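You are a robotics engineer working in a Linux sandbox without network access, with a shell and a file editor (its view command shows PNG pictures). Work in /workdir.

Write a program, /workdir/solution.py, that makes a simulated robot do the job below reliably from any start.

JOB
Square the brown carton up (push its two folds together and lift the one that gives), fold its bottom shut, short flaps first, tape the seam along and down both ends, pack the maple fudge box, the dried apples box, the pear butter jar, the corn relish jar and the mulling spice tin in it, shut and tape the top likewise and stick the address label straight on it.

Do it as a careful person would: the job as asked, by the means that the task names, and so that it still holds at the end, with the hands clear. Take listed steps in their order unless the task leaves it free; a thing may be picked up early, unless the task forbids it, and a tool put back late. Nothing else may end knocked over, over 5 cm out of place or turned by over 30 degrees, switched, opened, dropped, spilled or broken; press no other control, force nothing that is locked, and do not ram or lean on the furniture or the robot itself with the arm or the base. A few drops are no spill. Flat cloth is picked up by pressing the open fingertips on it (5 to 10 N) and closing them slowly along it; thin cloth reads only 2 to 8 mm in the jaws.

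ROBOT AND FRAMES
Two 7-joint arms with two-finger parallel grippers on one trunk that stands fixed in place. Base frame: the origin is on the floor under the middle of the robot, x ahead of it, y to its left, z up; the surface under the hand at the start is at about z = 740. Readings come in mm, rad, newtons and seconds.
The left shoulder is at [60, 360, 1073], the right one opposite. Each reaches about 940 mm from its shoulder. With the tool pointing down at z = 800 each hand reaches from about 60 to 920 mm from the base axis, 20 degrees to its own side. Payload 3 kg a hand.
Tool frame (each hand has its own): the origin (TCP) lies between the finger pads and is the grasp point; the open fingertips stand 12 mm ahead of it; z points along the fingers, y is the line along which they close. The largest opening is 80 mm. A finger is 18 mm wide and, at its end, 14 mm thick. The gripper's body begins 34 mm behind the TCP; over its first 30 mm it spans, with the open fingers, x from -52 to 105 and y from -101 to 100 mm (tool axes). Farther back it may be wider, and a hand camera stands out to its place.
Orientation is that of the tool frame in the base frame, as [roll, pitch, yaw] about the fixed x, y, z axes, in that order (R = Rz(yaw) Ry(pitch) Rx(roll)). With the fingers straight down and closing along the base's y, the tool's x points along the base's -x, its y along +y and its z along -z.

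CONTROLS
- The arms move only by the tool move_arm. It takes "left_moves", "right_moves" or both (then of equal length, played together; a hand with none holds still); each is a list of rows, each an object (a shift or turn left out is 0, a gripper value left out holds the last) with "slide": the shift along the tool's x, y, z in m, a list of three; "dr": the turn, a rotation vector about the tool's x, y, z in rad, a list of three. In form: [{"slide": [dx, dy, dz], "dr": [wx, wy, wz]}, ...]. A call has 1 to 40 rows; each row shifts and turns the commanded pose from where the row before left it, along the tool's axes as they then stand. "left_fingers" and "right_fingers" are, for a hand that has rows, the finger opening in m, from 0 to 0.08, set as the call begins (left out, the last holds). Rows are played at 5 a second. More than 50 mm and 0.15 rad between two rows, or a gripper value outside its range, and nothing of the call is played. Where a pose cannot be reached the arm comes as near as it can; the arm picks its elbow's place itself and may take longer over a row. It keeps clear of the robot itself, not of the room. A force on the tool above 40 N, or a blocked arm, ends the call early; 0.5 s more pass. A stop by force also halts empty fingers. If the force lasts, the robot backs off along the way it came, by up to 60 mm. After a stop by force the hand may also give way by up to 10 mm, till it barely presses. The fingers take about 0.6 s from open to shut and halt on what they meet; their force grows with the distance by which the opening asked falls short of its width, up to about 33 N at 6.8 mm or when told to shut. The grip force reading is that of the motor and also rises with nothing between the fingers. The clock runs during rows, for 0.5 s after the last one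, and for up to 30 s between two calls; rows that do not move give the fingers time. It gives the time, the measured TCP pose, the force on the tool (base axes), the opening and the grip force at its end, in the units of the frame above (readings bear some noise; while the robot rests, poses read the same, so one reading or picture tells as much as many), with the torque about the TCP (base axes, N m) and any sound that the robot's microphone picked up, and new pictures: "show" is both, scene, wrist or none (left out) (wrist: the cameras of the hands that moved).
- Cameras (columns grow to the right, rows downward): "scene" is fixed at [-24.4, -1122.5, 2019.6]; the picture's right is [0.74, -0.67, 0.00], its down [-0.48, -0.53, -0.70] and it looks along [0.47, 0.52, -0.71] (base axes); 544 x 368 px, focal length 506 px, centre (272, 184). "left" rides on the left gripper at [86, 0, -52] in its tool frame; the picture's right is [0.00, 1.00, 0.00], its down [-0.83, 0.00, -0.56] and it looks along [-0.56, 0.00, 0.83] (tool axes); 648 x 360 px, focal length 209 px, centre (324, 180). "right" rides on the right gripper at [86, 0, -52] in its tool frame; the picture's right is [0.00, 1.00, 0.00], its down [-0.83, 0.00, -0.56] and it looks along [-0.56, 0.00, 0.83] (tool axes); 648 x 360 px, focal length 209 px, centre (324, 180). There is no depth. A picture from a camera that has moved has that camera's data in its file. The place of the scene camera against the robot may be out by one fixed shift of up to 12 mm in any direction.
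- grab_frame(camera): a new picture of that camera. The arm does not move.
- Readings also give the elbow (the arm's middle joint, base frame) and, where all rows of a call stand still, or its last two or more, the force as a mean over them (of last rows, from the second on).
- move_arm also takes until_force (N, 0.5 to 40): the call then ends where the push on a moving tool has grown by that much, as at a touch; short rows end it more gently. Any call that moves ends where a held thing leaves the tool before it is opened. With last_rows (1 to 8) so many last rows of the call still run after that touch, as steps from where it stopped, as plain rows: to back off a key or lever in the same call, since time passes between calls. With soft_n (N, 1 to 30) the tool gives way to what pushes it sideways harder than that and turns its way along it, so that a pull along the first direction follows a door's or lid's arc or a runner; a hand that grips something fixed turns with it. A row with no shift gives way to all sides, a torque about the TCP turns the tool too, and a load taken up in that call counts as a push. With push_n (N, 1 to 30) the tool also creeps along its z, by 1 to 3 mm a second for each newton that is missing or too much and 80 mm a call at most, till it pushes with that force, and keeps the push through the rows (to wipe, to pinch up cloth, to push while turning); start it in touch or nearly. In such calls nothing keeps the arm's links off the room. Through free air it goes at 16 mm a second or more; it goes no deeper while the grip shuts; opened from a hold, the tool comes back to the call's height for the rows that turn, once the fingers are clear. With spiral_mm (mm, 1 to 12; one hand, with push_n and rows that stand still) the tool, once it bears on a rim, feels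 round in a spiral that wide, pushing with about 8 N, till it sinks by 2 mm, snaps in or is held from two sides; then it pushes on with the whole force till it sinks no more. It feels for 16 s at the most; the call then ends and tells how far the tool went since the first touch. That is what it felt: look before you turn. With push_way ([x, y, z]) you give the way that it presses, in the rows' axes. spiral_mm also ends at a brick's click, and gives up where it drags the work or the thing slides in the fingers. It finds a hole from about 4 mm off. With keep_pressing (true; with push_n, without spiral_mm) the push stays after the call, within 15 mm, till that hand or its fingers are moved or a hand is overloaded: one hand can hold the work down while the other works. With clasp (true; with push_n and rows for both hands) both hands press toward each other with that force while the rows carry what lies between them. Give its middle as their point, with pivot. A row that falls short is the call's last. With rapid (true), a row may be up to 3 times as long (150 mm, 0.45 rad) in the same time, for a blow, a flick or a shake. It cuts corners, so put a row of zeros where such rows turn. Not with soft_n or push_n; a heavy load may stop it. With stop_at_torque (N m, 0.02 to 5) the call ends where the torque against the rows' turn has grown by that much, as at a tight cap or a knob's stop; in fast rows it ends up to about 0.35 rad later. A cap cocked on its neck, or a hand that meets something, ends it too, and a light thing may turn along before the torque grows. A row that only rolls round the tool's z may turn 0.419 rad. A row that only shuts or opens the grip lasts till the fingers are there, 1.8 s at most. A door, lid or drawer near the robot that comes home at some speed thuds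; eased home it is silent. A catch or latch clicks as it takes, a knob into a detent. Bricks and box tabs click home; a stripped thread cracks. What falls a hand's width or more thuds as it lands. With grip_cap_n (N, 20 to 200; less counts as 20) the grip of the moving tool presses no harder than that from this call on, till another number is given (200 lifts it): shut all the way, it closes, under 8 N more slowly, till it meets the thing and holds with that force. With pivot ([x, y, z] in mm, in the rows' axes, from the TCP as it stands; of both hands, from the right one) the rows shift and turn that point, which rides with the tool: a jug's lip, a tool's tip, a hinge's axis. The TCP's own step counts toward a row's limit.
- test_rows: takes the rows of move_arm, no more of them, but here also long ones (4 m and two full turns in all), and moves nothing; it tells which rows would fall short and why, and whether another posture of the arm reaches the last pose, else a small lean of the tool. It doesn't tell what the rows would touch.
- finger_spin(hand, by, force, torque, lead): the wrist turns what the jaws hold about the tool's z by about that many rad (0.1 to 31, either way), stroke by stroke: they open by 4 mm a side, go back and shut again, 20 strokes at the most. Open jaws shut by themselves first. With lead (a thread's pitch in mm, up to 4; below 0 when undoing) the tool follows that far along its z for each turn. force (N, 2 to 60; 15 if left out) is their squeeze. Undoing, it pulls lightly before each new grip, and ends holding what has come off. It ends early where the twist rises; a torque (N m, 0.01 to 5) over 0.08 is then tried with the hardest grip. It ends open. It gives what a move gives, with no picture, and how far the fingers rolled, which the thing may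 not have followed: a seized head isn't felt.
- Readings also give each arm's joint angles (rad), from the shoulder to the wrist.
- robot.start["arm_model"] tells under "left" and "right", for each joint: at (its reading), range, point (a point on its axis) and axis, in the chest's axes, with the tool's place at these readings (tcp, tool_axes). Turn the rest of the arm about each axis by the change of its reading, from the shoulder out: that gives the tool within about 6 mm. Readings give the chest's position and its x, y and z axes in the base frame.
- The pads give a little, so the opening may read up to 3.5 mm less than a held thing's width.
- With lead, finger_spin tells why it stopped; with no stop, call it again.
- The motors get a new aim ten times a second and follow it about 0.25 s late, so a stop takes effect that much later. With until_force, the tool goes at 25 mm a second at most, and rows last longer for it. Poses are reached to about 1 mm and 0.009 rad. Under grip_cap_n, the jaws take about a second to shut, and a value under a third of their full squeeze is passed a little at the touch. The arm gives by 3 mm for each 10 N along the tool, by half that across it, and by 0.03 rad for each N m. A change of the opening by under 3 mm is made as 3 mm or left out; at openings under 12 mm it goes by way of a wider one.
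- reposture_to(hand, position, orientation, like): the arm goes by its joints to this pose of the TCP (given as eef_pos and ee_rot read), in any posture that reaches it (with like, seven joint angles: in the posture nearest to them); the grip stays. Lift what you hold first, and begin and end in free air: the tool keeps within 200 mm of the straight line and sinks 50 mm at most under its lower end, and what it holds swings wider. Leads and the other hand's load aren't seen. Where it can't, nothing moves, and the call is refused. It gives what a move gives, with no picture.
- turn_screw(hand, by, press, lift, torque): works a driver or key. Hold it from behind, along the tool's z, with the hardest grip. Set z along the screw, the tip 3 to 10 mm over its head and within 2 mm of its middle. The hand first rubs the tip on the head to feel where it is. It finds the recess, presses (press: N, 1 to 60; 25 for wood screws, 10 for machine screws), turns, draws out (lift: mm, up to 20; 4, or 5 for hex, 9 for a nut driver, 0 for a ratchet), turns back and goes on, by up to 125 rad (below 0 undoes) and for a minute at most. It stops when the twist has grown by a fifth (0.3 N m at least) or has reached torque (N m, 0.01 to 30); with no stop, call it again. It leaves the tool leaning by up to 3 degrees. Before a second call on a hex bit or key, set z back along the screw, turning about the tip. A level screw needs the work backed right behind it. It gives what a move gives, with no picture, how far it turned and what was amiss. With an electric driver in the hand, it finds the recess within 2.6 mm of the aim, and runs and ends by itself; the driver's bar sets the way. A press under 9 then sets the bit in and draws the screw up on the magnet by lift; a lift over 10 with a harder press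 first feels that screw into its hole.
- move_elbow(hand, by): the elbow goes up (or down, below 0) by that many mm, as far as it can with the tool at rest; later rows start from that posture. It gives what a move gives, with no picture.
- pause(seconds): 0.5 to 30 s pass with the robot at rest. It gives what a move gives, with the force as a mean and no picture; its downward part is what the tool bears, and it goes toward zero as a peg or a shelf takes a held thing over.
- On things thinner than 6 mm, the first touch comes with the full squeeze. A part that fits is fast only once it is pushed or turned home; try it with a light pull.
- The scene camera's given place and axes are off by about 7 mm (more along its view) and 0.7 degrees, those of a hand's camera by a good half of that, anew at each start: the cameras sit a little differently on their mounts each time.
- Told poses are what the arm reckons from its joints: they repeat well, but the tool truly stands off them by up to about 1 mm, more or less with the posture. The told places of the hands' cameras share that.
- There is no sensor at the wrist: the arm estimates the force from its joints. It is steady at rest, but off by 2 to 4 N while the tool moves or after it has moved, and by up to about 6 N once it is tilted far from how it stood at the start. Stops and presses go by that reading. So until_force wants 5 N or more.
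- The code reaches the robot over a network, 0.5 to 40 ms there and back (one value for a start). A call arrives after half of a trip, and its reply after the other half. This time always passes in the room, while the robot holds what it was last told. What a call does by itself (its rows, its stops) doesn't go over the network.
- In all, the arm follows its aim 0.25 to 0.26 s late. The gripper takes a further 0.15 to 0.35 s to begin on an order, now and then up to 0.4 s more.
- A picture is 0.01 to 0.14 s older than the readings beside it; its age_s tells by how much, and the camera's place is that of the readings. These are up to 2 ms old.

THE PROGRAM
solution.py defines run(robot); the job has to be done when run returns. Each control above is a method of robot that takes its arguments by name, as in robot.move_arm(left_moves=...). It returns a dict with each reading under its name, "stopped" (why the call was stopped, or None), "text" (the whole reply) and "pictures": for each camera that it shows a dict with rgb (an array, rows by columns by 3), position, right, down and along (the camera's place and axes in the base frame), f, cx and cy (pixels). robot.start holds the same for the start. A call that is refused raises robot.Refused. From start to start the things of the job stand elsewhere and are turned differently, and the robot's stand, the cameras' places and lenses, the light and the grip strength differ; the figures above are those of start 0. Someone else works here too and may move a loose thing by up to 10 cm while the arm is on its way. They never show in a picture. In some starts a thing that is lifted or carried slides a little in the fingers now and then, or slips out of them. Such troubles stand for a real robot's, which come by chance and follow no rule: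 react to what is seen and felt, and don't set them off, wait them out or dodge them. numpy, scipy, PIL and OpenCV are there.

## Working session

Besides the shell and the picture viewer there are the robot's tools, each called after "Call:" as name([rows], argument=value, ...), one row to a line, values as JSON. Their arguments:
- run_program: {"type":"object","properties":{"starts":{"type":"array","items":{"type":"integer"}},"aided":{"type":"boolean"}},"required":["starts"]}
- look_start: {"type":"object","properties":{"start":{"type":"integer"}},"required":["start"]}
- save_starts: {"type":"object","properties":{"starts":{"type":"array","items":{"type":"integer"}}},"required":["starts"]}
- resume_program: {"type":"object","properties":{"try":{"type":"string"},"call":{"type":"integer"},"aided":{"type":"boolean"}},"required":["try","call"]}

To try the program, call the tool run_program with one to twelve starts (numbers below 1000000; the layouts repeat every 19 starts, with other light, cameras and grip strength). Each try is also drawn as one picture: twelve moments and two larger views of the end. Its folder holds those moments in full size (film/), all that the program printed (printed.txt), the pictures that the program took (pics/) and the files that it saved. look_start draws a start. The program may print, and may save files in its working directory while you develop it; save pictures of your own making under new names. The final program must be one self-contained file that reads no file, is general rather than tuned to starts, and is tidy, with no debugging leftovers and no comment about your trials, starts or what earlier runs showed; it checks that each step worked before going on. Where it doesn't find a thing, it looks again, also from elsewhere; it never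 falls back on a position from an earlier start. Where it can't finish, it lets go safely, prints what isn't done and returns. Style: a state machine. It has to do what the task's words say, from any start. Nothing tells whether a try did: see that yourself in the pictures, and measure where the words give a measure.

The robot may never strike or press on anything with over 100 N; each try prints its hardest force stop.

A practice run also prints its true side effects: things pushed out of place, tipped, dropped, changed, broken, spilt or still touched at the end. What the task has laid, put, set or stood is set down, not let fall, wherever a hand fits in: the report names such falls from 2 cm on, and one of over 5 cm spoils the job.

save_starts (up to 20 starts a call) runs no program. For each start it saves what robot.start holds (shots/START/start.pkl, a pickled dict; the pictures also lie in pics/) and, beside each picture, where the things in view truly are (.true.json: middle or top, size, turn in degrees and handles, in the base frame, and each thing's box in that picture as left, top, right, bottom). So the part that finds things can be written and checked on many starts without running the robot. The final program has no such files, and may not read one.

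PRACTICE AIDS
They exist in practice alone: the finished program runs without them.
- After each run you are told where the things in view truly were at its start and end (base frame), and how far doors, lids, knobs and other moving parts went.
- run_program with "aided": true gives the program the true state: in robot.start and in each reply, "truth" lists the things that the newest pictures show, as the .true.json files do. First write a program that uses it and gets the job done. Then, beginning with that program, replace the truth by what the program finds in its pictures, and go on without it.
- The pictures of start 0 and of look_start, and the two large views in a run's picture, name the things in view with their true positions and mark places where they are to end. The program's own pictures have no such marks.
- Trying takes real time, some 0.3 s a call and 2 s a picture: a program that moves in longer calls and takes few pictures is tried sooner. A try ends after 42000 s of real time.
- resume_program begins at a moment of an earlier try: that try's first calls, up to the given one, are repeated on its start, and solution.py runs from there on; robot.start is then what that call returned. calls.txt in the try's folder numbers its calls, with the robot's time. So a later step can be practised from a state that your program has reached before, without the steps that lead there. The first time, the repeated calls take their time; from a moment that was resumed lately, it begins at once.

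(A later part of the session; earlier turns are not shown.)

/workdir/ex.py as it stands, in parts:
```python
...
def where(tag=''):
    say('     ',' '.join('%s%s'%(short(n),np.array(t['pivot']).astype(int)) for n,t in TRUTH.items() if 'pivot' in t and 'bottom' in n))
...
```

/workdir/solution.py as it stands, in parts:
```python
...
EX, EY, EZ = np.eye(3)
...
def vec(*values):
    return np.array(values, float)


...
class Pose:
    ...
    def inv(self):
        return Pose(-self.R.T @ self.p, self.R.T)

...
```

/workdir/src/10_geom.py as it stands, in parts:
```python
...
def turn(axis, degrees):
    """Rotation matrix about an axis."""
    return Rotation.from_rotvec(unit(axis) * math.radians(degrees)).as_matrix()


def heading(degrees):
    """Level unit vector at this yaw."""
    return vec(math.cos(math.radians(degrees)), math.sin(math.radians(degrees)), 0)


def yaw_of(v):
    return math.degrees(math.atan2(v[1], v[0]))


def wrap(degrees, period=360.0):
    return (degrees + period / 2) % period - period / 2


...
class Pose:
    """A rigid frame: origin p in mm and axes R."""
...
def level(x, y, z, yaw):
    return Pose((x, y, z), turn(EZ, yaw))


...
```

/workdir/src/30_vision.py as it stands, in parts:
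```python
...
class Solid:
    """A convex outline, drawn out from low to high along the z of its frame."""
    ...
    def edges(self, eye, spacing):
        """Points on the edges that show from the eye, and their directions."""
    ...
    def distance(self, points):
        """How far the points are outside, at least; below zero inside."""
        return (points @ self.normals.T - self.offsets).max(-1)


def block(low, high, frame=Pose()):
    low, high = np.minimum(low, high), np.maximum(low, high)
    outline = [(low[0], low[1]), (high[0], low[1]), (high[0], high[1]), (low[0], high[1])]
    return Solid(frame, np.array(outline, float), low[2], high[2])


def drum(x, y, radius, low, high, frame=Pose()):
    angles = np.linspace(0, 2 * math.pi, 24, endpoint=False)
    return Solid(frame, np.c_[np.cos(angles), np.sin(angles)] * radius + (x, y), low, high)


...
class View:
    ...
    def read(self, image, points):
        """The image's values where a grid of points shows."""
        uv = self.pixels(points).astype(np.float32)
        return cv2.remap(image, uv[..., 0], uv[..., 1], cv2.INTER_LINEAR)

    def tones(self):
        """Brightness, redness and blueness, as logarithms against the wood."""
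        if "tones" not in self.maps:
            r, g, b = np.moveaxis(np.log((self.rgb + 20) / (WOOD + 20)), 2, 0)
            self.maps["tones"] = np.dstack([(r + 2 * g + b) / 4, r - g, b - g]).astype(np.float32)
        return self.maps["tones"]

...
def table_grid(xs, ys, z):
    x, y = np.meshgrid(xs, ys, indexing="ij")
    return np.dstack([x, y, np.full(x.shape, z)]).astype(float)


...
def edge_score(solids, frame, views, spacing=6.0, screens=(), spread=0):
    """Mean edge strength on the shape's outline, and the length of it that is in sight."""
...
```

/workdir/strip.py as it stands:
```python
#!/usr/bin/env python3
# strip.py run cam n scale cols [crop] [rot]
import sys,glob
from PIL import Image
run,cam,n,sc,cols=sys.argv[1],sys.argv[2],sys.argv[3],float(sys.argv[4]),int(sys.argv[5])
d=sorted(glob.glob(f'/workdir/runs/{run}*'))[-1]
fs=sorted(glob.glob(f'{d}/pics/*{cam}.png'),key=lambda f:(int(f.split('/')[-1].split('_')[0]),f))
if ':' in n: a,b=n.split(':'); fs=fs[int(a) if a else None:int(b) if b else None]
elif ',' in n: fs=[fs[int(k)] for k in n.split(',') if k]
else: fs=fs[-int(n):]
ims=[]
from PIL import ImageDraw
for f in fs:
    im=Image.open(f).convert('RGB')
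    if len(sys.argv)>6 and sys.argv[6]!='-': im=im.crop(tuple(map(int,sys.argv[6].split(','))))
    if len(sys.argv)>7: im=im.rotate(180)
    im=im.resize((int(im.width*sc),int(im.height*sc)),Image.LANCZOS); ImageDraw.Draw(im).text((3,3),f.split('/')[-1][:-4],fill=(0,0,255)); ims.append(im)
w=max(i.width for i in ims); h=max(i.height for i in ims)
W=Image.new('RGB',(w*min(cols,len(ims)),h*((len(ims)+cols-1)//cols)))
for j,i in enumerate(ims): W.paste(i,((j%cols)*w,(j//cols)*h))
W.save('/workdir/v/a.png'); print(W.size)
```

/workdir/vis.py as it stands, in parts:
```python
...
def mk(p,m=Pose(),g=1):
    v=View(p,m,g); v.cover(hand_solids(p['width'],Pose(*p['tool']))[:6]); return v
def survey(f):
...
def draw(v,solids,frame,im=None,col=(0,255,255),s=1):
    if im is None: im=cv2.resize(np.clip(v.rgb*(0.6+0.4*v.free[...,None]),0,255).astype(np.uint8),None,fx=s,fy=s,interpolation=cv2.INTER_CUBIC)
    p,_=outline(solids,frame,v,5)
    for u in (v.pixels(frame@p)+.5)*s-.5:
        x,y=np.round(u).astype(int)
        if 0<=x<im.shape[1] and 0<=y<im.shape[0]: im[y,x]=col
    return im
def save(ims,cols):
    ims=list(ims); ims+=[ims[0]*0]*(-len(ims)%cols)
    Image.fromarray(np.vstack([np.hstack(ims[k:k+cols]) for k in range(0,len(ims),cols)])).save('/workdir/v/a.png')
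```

View /workdir/v/a.png

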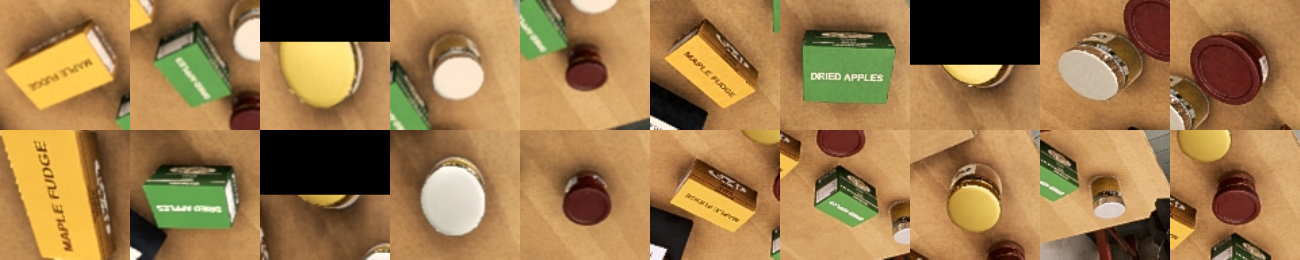

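```bash
cd /workdir && cat > src/40_things.py <<'EOF'


# ---------------------------------------------------------------- the things of the job

# A colour is its tones against the wood, and how far they may stray.
YELLOW = (0.10, -0.03, -0.37), (0.25, 0.12, 0.13)
GREEN = (-0.13, -0.58, -0.15), (0.40, 0.20, 0.20)
GOLD = (-0.05, -0.06, -0.30), (0.40, 0.12, 0.13)
WHITE = (0.35, -0.19, 0.35), (0.28, 0.10, 0.13)
MAROON = (-0.80, 0.40, 0.30), (0.40, 0.22, 0.15)
RED = (-0.45, 0.85, 0.27), (0.40, 0.28, 0.20)
TIMBER = (0.0, 0.0, 0.0), (0.60, 0.10, 0.13)

HALF_LONG, HALF_WIDE, BOARD, FLAP = 105.0, 75.0, 3.5, 75.0
LONG_HINGE, SHORT_HINGE = 55.6, 52.0
STRAIGHT, SHUT = (0, 0, 0, 0), (90, 90, 90, 90)
NEAR_SIDE, FAR_END, FAR_SIDE, NEAR_END = range(4)

GUN = [block((-58, -14, 11), (58, 14, 47)), drum(130, 28, 35, 5, 54),
       drum(130, 28, 51, 5, 53), drum(238, -33, 10, 3, 55)]
GUN_BULK = [block((-60, -16, 0), (60, 16, 50)), drum(130, 28, 53, 0, 58),
            block((40, -20, 0), (110, 45, 58)), block((170, -46, 0), (250, 30, 58))]
LABEL_LONG, LABEL_WIDE, LABEL_HIGH = 114.0, 76.0, 75.0
FEEDER = [block((0, -LABEL_WIDE / 2, LABEL_HIGH - 0.3), (LABEL_LONG, LABEL_WIDE / 2, LABEL_HIGH)),
          block((23, -59, 0), (141, 59, LABEL_HIGH - 1))]


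class Good:
    """One of the things to be packed; its frame stands on the table under its middle."""

    def __init__(self, name, size, colour):
        self.name, self.colour = name, colour
        self.round = size[0] == size[1]
        self.size = self.length, self.width, self.height = size
        self.frame = None
        self.packed = False

    def solids(self, frame=Pose()):
        if self.round:
            return [drum(0, 0, self.width / 2, 0, self.height, frame)]
        half = vec(self.length, self.width, 0) / 2
        return [block(-half, half + (0, 0, self.height), frame)]


def the_goods():
    return [Good("maple fudge box", (85, 48, 36), YELLOW),
            Good("dried apples box", (75, 50, 44), GREEN),
            Good("mulling spice tin", (54, 54, 40), MAROON),
            Good("corn relish jar", (48, 48, 47), WHITE),
            Good("pear butter jar", (48, 48, 47), GOLD)]


def carton_solids(frame, skew, upper, lower):
    """Four walls, four upper and four lower flaps, round the z of a frame in their middle.

    Sides come in the order +y, -x, -y, +x; a flap is straight at 0 and shut at 90 degrees.
    """
    a, b = EX * HALF_LONG, heading(skew) * HALF_WIDE
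    walls, flaps = [], {1: [], -1: []}
    for k, (middle, way) in enumerate(((b, -a), (-a, -b), (-b, a), (a, b))):
        half, hinge = np.linalg.norm(way), SHORT_HINGE if k % 2 else LONG_HINGE
        side = frame @ level(*middle, yaw_of(way))
        walls.append(block((-half, -BOARD, -hinge), (half, 0, hinge), side))
        for up, angle in ((1, upper[k]), (-1, lower[k])):
            fold = side @ Pose((0, -BOARD / 2, up * hinge), turn(EX, -up * angle))
            flaps[up].append(block((3 - half, -BOARD / 2, 0), (half - 3, BOARD / 2, up * FLAP), fold))
    return walls + flaps[1] + flaps[-1]


def lying_solids(opened):
    """The carton on its front wall, in a frame under that wall's middle, x toward the far fold."""
    middle = vec(0, 0, BOARD) + HALF_WIDE * turn(EY, -opened)[:, 0]
    return carton_solids(Pose(middle, np.column_stack([-EX, -EZ, -EY])), opened, STRAIGHT, STRAIGHT)


# ---------------------------------------------------------------- finding them

def likeness(tones, colour):
    middle, stray = colour
    return np.exp(-0.5 * (((tones - np.float32(middle)) / np.float32(stray)) ** 2).sum(-1))


def colour_map(views, colour, grid):
    """How much the points of a grid look like a colour, and in how many views they show."""
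    sight = np.array([view.read(view.free, grid) > 0 for view in views])
    like = np.array([view.read(likeness(view.tones(), colour), grid) for view in views])
    return (like * sight).sum(0) / np.maximum(sight.sum(0), 1), sight.sum(0)


def colour_places(views, faces, colour, area, yaws, taken=(), keep=3):
    """Where in an area (x0, x1, y0, y1) the tops of these solids match a colour: (match, frame)."""
    cell = 2.0
    reach = max(np.linalg.norm(face.corners[:, :2], axis=1).max() for face in faces) + 12
    rim = math.ceil(reach / cell)
    xs, ys = (np.arange(low - rim * cell, high + rim * cell, cell) for low, high in (area[:2], area[2:]))
    top = max(face.corners[:, 2].max() for face in faces)
    grid = table_grid(xs, ys, TABLE + top)
    like = colour_map(views, colour, grid)[0].astype(np.float32)
    for solid in taken:
        like[solid.distance(grid * (1, 1, 0) + (0, 0, solid.corners[:, 2].mean())) < 2] = 0
    local = table_grid(*[np.arange(-rim, rim + 1) * cell] * 2, 0)
    scores = []
    for yaw in yaws:
        spots = local @ turn(EZ, yaw)
        outside = np.min([(spots @ face.normals[:-2].T - face.offsets[:-2]).max(-1) for face in faces], 0)
        inner, band = outside < -1, (outside > 3) & (outside < 10)
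        scores.append(cv2.filter2D(like, -1, inner / inner.sum() - 0.8 * band / band.sum()))
    best, which = np.max(scores, 0)[rim:-rim, rim:-rim], np.argmax(scores, 0)[rim:-rim, rim:-rim]
    peaks = np.argwhere((best == ndimage.maximum_filter(best, 15)) & (best > 0.15))
    peaks = sorted(peaks, key=lambda p: -best[p[0], p[1]])[:keep]
    return [(best[i, j], level(xs[i + rim], ys[j + rim], TABLE, yaws[which[i, j]])) for i, j in peaks]


def find_shape(views, solids, faces, colour, area, yaws, taken=()):
    """The frame of a thing known by its shape and the colour of some top faces, or None."""
    found = []
    for match, frame in colour_places(views, faces, colour, area, yaws, taken):
        swing = yaws[1] - yaws[0] if len(yaws) > 1 else 0
        frame, score = fit(solids, frame, views, 3, swing, keep=1)
        if score > 0.42 and match + score > 0.85:
            found.append((match + score, frame))
    return max(found, key=lambda pair: pair[0])[1] if found else None


def find_good(views, good, area, taken=()):
    yaws = [0] if good.round else np.arange(-90, 90, 7.5)
    return find_shape(views, good.solids(), good.solids(), good.colour, area, yaws, taken)


def find_gun(views, area):
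    return find_shape(views, GUN, GUN[:2], RED, area, np.arange(-180, 180, 5.0))


def find_label(views, area):
    """The frame under the label's free end, x along the label, or None."""
    middle = Pose((LABEL_LONG / 2, 0, 0))
    sheet = [block((-LABEL_LONG / 2, -LABEL_WIDE / 2, 0), (LABEL_LONG / 2, LABEL_WIDE / 2, LABEL_HIGH))]
    found = [fit(FEEDER, frame @ level(0, 0, 0, half_turn) @ middle.inv(), views, 15, 8)
             for _, frame in colour_places(views, sheet, WHITE, area, np.arange(-90, 90, 6.0), keep=2)
             for half_turn in (0, 180)]
    frame, score = max(found, key=lambda pair: pair[1], default=(None, 0))
    return fit(FEEDER[:1], frame, views, 3, 2, keep=1)[0] if score > 0.5 else None


def find_flat_carton(views, area):
    """Looks for the two dark slots of the flat carton, then for its edges."""
    xs, ys = np.arange(area[0] - 140, area[1] + 140, 2.0), np.arange(area[2] - 140, area[3] + 140, 2.0)
    grid = table_grid(xs, ys, TABLE + 3 * BOARD)
    wood, sight = colour_map(views, TIMBER, grid)
    dark = np.max([view.read(-view.tones()[..., 0] * view.free, grid) for view in views], 0)
    lines = np.clip(cv2.morphologyEx(dark, cv2.MORPH_TOPHAT, np.ones((9, 9), np.uint8)), 0, 0.8)
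    local = table_grid(*[np.arange(-70, 71) * 2.0] * 2, 0)
    places = []
    for yaw in np.arange(-180, 0, 2.0):
        x, y, _ = np.abs(np.moveaxis(local @ turn(EZ, yaw), 2, 0))
        slots, board = (x < 3) & (y > 58) & (y < 128), (x < 100) & (y < 120) & (x > 12)
        score = cv2.filter2D(lines, -1, slots / slots.sum() - board / board.sum())
        score *= cv2.filter2D(wood.astype(np.float32), -1, board / board.sum())
        i, j = np.unravel_index(score[70:-70, 70:-70].argmax(), (len(xs) - 140, len(ys) - 140))
        places.append((score[i + 70, j + 70], level(xs[i + 70], ys[j + 70], TABLE, yaw)))
    slot = Pose((HALF_LONG - 2 * HALF_WIDE, 0, 0))
    found = [fit(lying_solids(2), frame @ level(0, 0, 0, half_turn) @ slot, views, 9, 2, 10, keep=2)
             for _, frame in sorted(places, key=lambda pair: -pair[0])[:2] for half_turn in (0, 180)]
    frame, score = max(found, key=lambda pair: pair[1])
    return frame if score > 0.3 else None


def find_table_edges(views):
    """The x of the table's front edge and the y of its left edge."""
    xs, ys = np.arange(400, 960, 2.0), np.arange(-700, 700, 2.0)
    grid = table_grid(xs, ys, TABLE)
    bare = np.zeros(grid.shape[:2])
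    for view in views:
        _, red, blue = np.moveaxis(view.read(view.tones(), grid), 2, 0)
        bare += np.where((red < -0.13) & (blue > 0.22), 1, -0.5) * (view.read(view.free, grid) > 0)
    off = np.sign(bare)
    front = np.cumsum(off[:, (ys > -500) & (ys < 250)].sum(1))
    left = np.cumsum(off[xs > xs[front.argmax()]].sum(0)[::-1])
    return xs[front.argmax()] + 1, ys[::-1][left.argmax()] - 1
EOF
cat > /tmp/a.py <<'EOF'
exec(open('vis.py').read())
def err(F,c,yaw,per=360): return 'NONE' if F is None else '%s%+.1f'%((F.p-c)[:2],wrap(F.yaw-yaw,per) if per else 0)
for f in sorted(glob.glob('runs/*/survey.pkl')):
    V,d,M=survey(f); T=d['truth']; t0=time.time(); e=find_table_edges(V); o=[f[5:16],e]
    L=find_label(V,(e[0],960,-400,e[1])); t=T['address label']; o.append('L'+err(L and L@Pose((57,0,0)),vec(*t['centre']),t['yaw']+90)); taken=[block((0,-60,0),(141,60,75),L)]
    C=find_flat_carton(V,(e[0]+40,900,-600,0)); t=T['brown carton']; o.append('C'+err(C,vec(*t['centre']),t['yaw']))
    G=find_gun(V,(e[0],900,-850,-300)); t=T.get('red tape gun'); o.append('G'+(err(G,vec(*t['handles'][0]),t['yaw']) if t else str(G.p)))
    for g in the_goods():
        g.frame=find_good(V,g,(e[0],940,-400,e[1]),taken); t=T[g.name]; o.append(g.name[0]+err(g.frame,vec(*t['centre']),t['yaw'],0 if g.round else 180))
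        if g.frame: taken+=g.solids(g.frame)
    print(*o,round(time.time()-t0,1))
ims=[]
for v in (V[3],V[4],V[5],V[0]):
    im=draw(v,lying_solids(2),C); draw(v,GUN,G,im); draw(v,FEEDER,L,im); ims.append(im)
save(ims,2)
EOF
rm -f v/a.png; python3 - < /tmp/a.py
```

```text
057_start19 (np.float64(541.0), np.float64(351.0)) L[-0.5  0.1]-0.7 C[ 0.9 -0.5]+0.2 G[-5.   5.9]-3.4 m[0.6 0.1]-0.2 d[1.2 0.4]-0.4 m[ 1.4 -0.2]+0.0 c[ 0.6 -0.1]+0.0 p[-0.4 -0.8]+0.0 9.6
057_start20 (np.float64(541.0), np.float64(349.0)) L[1.2 0.2]-0.7 C[2.7 0.7]-0.4 G[-0.5  4.4]-2.9 m[ 0.5 -1.2]+0.2 d[0.2 0.1]-0.8 m[1.4 0.4]+0.0 c[ 1.2 -1. ]+0.0 p[-0.4 -0.8]+0.0 9.9
057_start27 (np.float64(539.0), np.float64(301.0)) L[-0.6  0.4]-0.4 C[1.3 0.2]+0.2 G[ 701.2 -746.8  740. ] m[-0.1  1.2]+0.5 d[0.  0.8]+0.3 m[-0.6  0.6]+0.0 c[0.4 0.5]+0.0 p[-1.   1.2]+0.0 9.7
057_start32 (np.float64(589.0), np.float64(451.0)) L[0.3 0. ]+0.1 C[ 1.5 -0.8]+0.1 G[-0.6  3.8]-0.9 m[0.4 0.8]+0.2 d[-0.1  0.2]+0.4 m[-0.   0.5]+0.0 c[-0.1  1.6]+0.0 p[-0.2  0.8]+0.0 9.5
```

View /workdir/v/a.png

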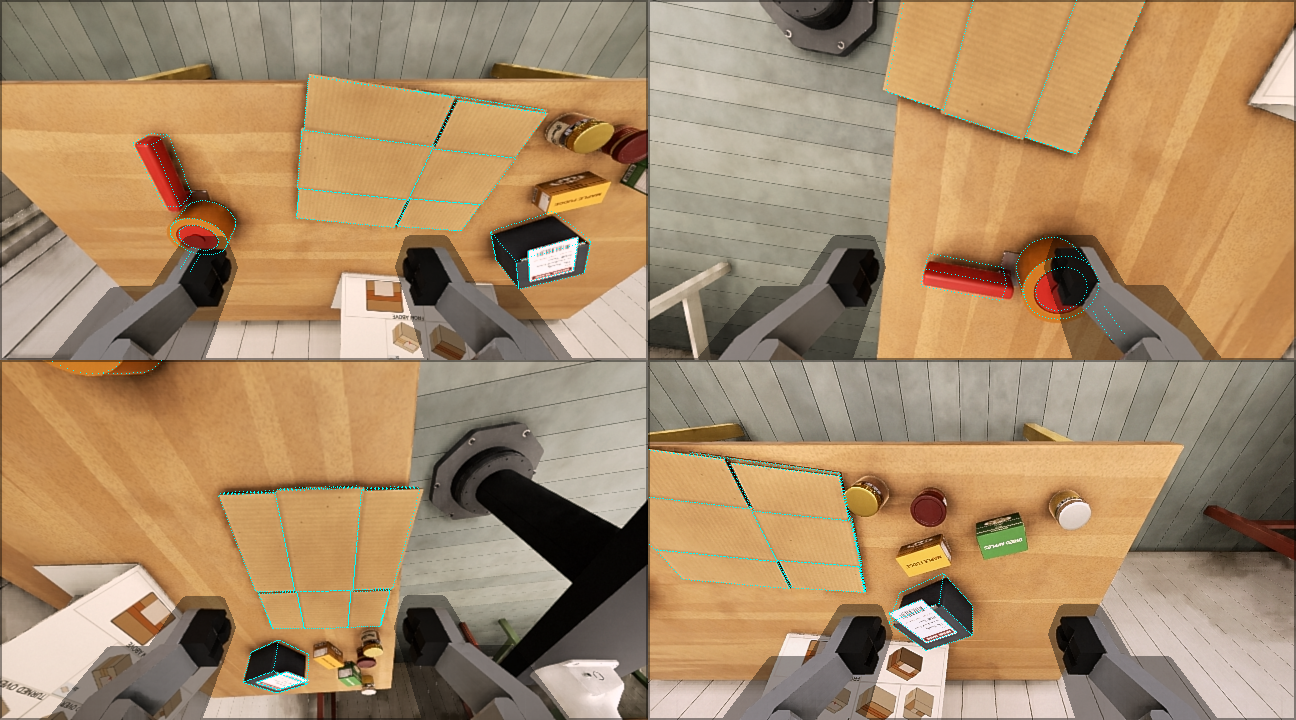

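```bash
cd /workdir && cat > /tmp/a.py <<'EOF'
exec(open('vis.py').read())
D=[]
for f in sorted(glob.glob('runs/*/survey.pkl')):
    V,d,M=survey(f); t=d['truth'].get('red tape gun')
    if t: D.append((V[3:5],level(*t['handles'][0][:2],740,t['yaw'])))
def sc(s,sp): return np.mean([edge_score(s,F,V,4,spread=sp)[0] for V,F in D])
def opt(mk,x):
    x=np.array(x,float)
    for sp,st in ((2,2),(1,1),(0,.5)):
        for _ in range(3):
            for i in range(len(x)):
                c=[x+np.eye(len(x))[i]*k*st for k in range(-3,4)]; x=max(c,key=lambda y:sc(mk(y),sp))
    print(x,sc(mk(x),0))
opt(lambda x:[block((x[0],x[2],x[4]),(x[1],x[3],x[5]))],(-58,58,-14,14,11,47))
opt(lambda x:[drum(x[0],x[1],x[2],x[5],x[4]+.5),drum(x[0],x[1],x[3],x[5],x[4])],(130,28,35,51,53,5))
EOF
python3 - < /tmp/a.py; grep -h "w2[5-9]\|w3[0-2]" runs/054_start9/log.txt | head -3 | cut -c1-150
```

```text
[-58.5  69.5  -9.    9.   15.5  44. ] 0.8429503447291983
[129.5  28.   38.5  53.5  56.    9.5] 0.8173276970959598
```

```bash
cd /workdir && cat >> /tmp/a.py <<'EOF'
def bar(x0,x1,w,z0,z1,c):
    o=[(-w+c,z0),(w-c,z0),(w,z0+c),(w,z1-c),(w-c,z1),(-w+c,z1),(-w,z1-c),(-w,z0+c)]
    return [Solid(Pose(R=np.column_stack([EY,EZ,EX])),np.array(o,float),x0,x1)]
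opt(lambda x:bar(*x[:5],max(1,x[5])),(-58,62,13,12,46,5))
EOF
sed -i '/^opt(lambda x:\[/d' /tmp/a.py; python3 - < /tmp/a.py; grep -h " R\[" runs/054_start9/log.txt | sed -n '8,12p' | cut -c1-150
```

```text
[-58.5  69.5   8.5  13.5  46.5   2. ] 0.8519577140665232
  #10 t=582 R[ 648 -520 1058] e[-1.5 -0.4 -1.6]/0.4 F[-0.1 -0.8 -5. ] w21.9 
  #11 t=586 R[ 649 -521 1059] e[-0.7 -0.6 -1. ]/0.4 F[-2.9  1.7 -5.1] w21.9 
  #12 t=594 R[ 873 -168  967] e[-1.7  0.6  0.3]/0.5 F[-1.3  3.1 -3.8] w21.9 
  #14 t=596 R[ 853 -163  967] e[ 1.1 -0.9  0.5]/0.6 F[ 1.5  1.3 -5.1] w21.9 heard: rip
  #15 t=603 R[ 801 -148 1053] e[ 1.  -0.9  0.8]/0.1 F[-0.4 -1.  -4.2] w21.9 heard: rip, rip/workdir/src/30_vision.py:13: RuntimeWarning: invalid value encountered in divide
  sides /= np.linalg.norm(sides, axis=1, keepdims=True)
```

```bash
cd /workdir && sed -n '/^def run(robot/,$p' runs/052_start9/solution.py; cut -c1-200 runs/052_start9/printed.txt; rm -f v/a.png; python3 strip.py 052 left 5 0.66 3
```

```text
def run(robot):
    global B,top
    b=start(robot); B=level(648,-109.5,740,165); top=114.5
    b.follow({LEFT:[Pose((600,200,1100),down(-100))],RIGHT:[Pose((560,-450,1100),down(0))]}); b.picture(LEFT); b.picture('scene')
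    pack(b,'maple fudge box',-45,28,1,-3,lean=-26,off=28)
    pack(b,'pear butter jar',-62,-28,1,14)
    pack(b,'mulling spice tin',-2,-24,1,-10)
    pack(b,'dried apples box',55,28,-1,10)
    pack(b,'corn relish jar',62,-28,-1,14)
  #5 t=378 L[660 370 790] e[ 1.   0.5 11.5]/0.6 F[-2.5  0.7  6.2] w69.9 stopped in row 9 (left hand): the force on the tool passed its limit at 43 N (the readings are from after the stop); the command
  #8 t=390 L[ 684 -128  978] e[-0.9 20.2 -1.5]/1.6 F[ 1.2 -0.6  1.1] w0.0 left hand out of reach, approached as far as the arm can: row 27 (row 27: the arm is stretched; short by 21.0 mm and 0.017 rad
  #9 t=391 L[ 682 -139  902] e[-2.2  8.9 42.1]/0.7 F[ 1.9 -0.6  0.5] w0.0 left hand out of reach, approached as far as the arm can: row 5 (row 5: the arm is stretched; short by 9.0 mm and 0.0 rad)
  #10 t=393 L[ 682 -142  873] e[-2.8  6.4 50.5]/0.5 F[ 0.8 -0.2  0.9] w0.0 left hand out of reach, approached as far as the arm can: row 6 (row 6: the arm is stretched; short by 6.0 mm and 0.0 rad)
maple fudge box 0.0 0.0 [ 0.8 -0.2  0.9] 50.549999999999955
  #12 t=395 L[ 681 -142  871] e[-3.7  6.  10.8]/0.6 F[ 1.2 -0.5  0.7] w51.7 left hand out of reach, approached as far as the arm can: row 1 (row 1: the arm is stretched; short by 5.0 mm and 0.0 rad)
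  #13 t=396 L[ 681 -142  897] e[  -4.     6.3 -102.8]/0.5 F[0.6 0.6 1.1] w51.7 left hand out of reach, approached as far as the arm can: row 2 (row 2: the arm is stretched; short by 26.0 mm and 0.0 ra
  -> None [631.0, -184.0, 797.0]
pear butter jar 44.9 44.9 [ 0.4 -0.4  1.5] 0.6000000000000227
  -> (array([-57.5, -32.5,  31. ]), 123.0, 0) [634.0, -182.0, 797.0]
mulling spice tin 53.2 53.2 [0.2 1.2 2.7] 1.2000000000000455
  -> (array([ -1.6, -24.8,  24. ]), 164.0, 0) [633.0, -181.0, 798.0]
dried apples box 48.5 48.5 [2.7 0.8 2.5] 1.0
  -> (array([53.2, 29.3, 29. ]), 163.0, 0) [632.0, -189.0, 798.0]
corn relish jar 45.1 45.1 [ 0.3 -0.6  1.3] 0.7000000000000455
  -> (array([ 62.7, -29.3,  31. ]), -94.0, 0) [624.0, -178.0, 798.0]
(1281, 474)
```

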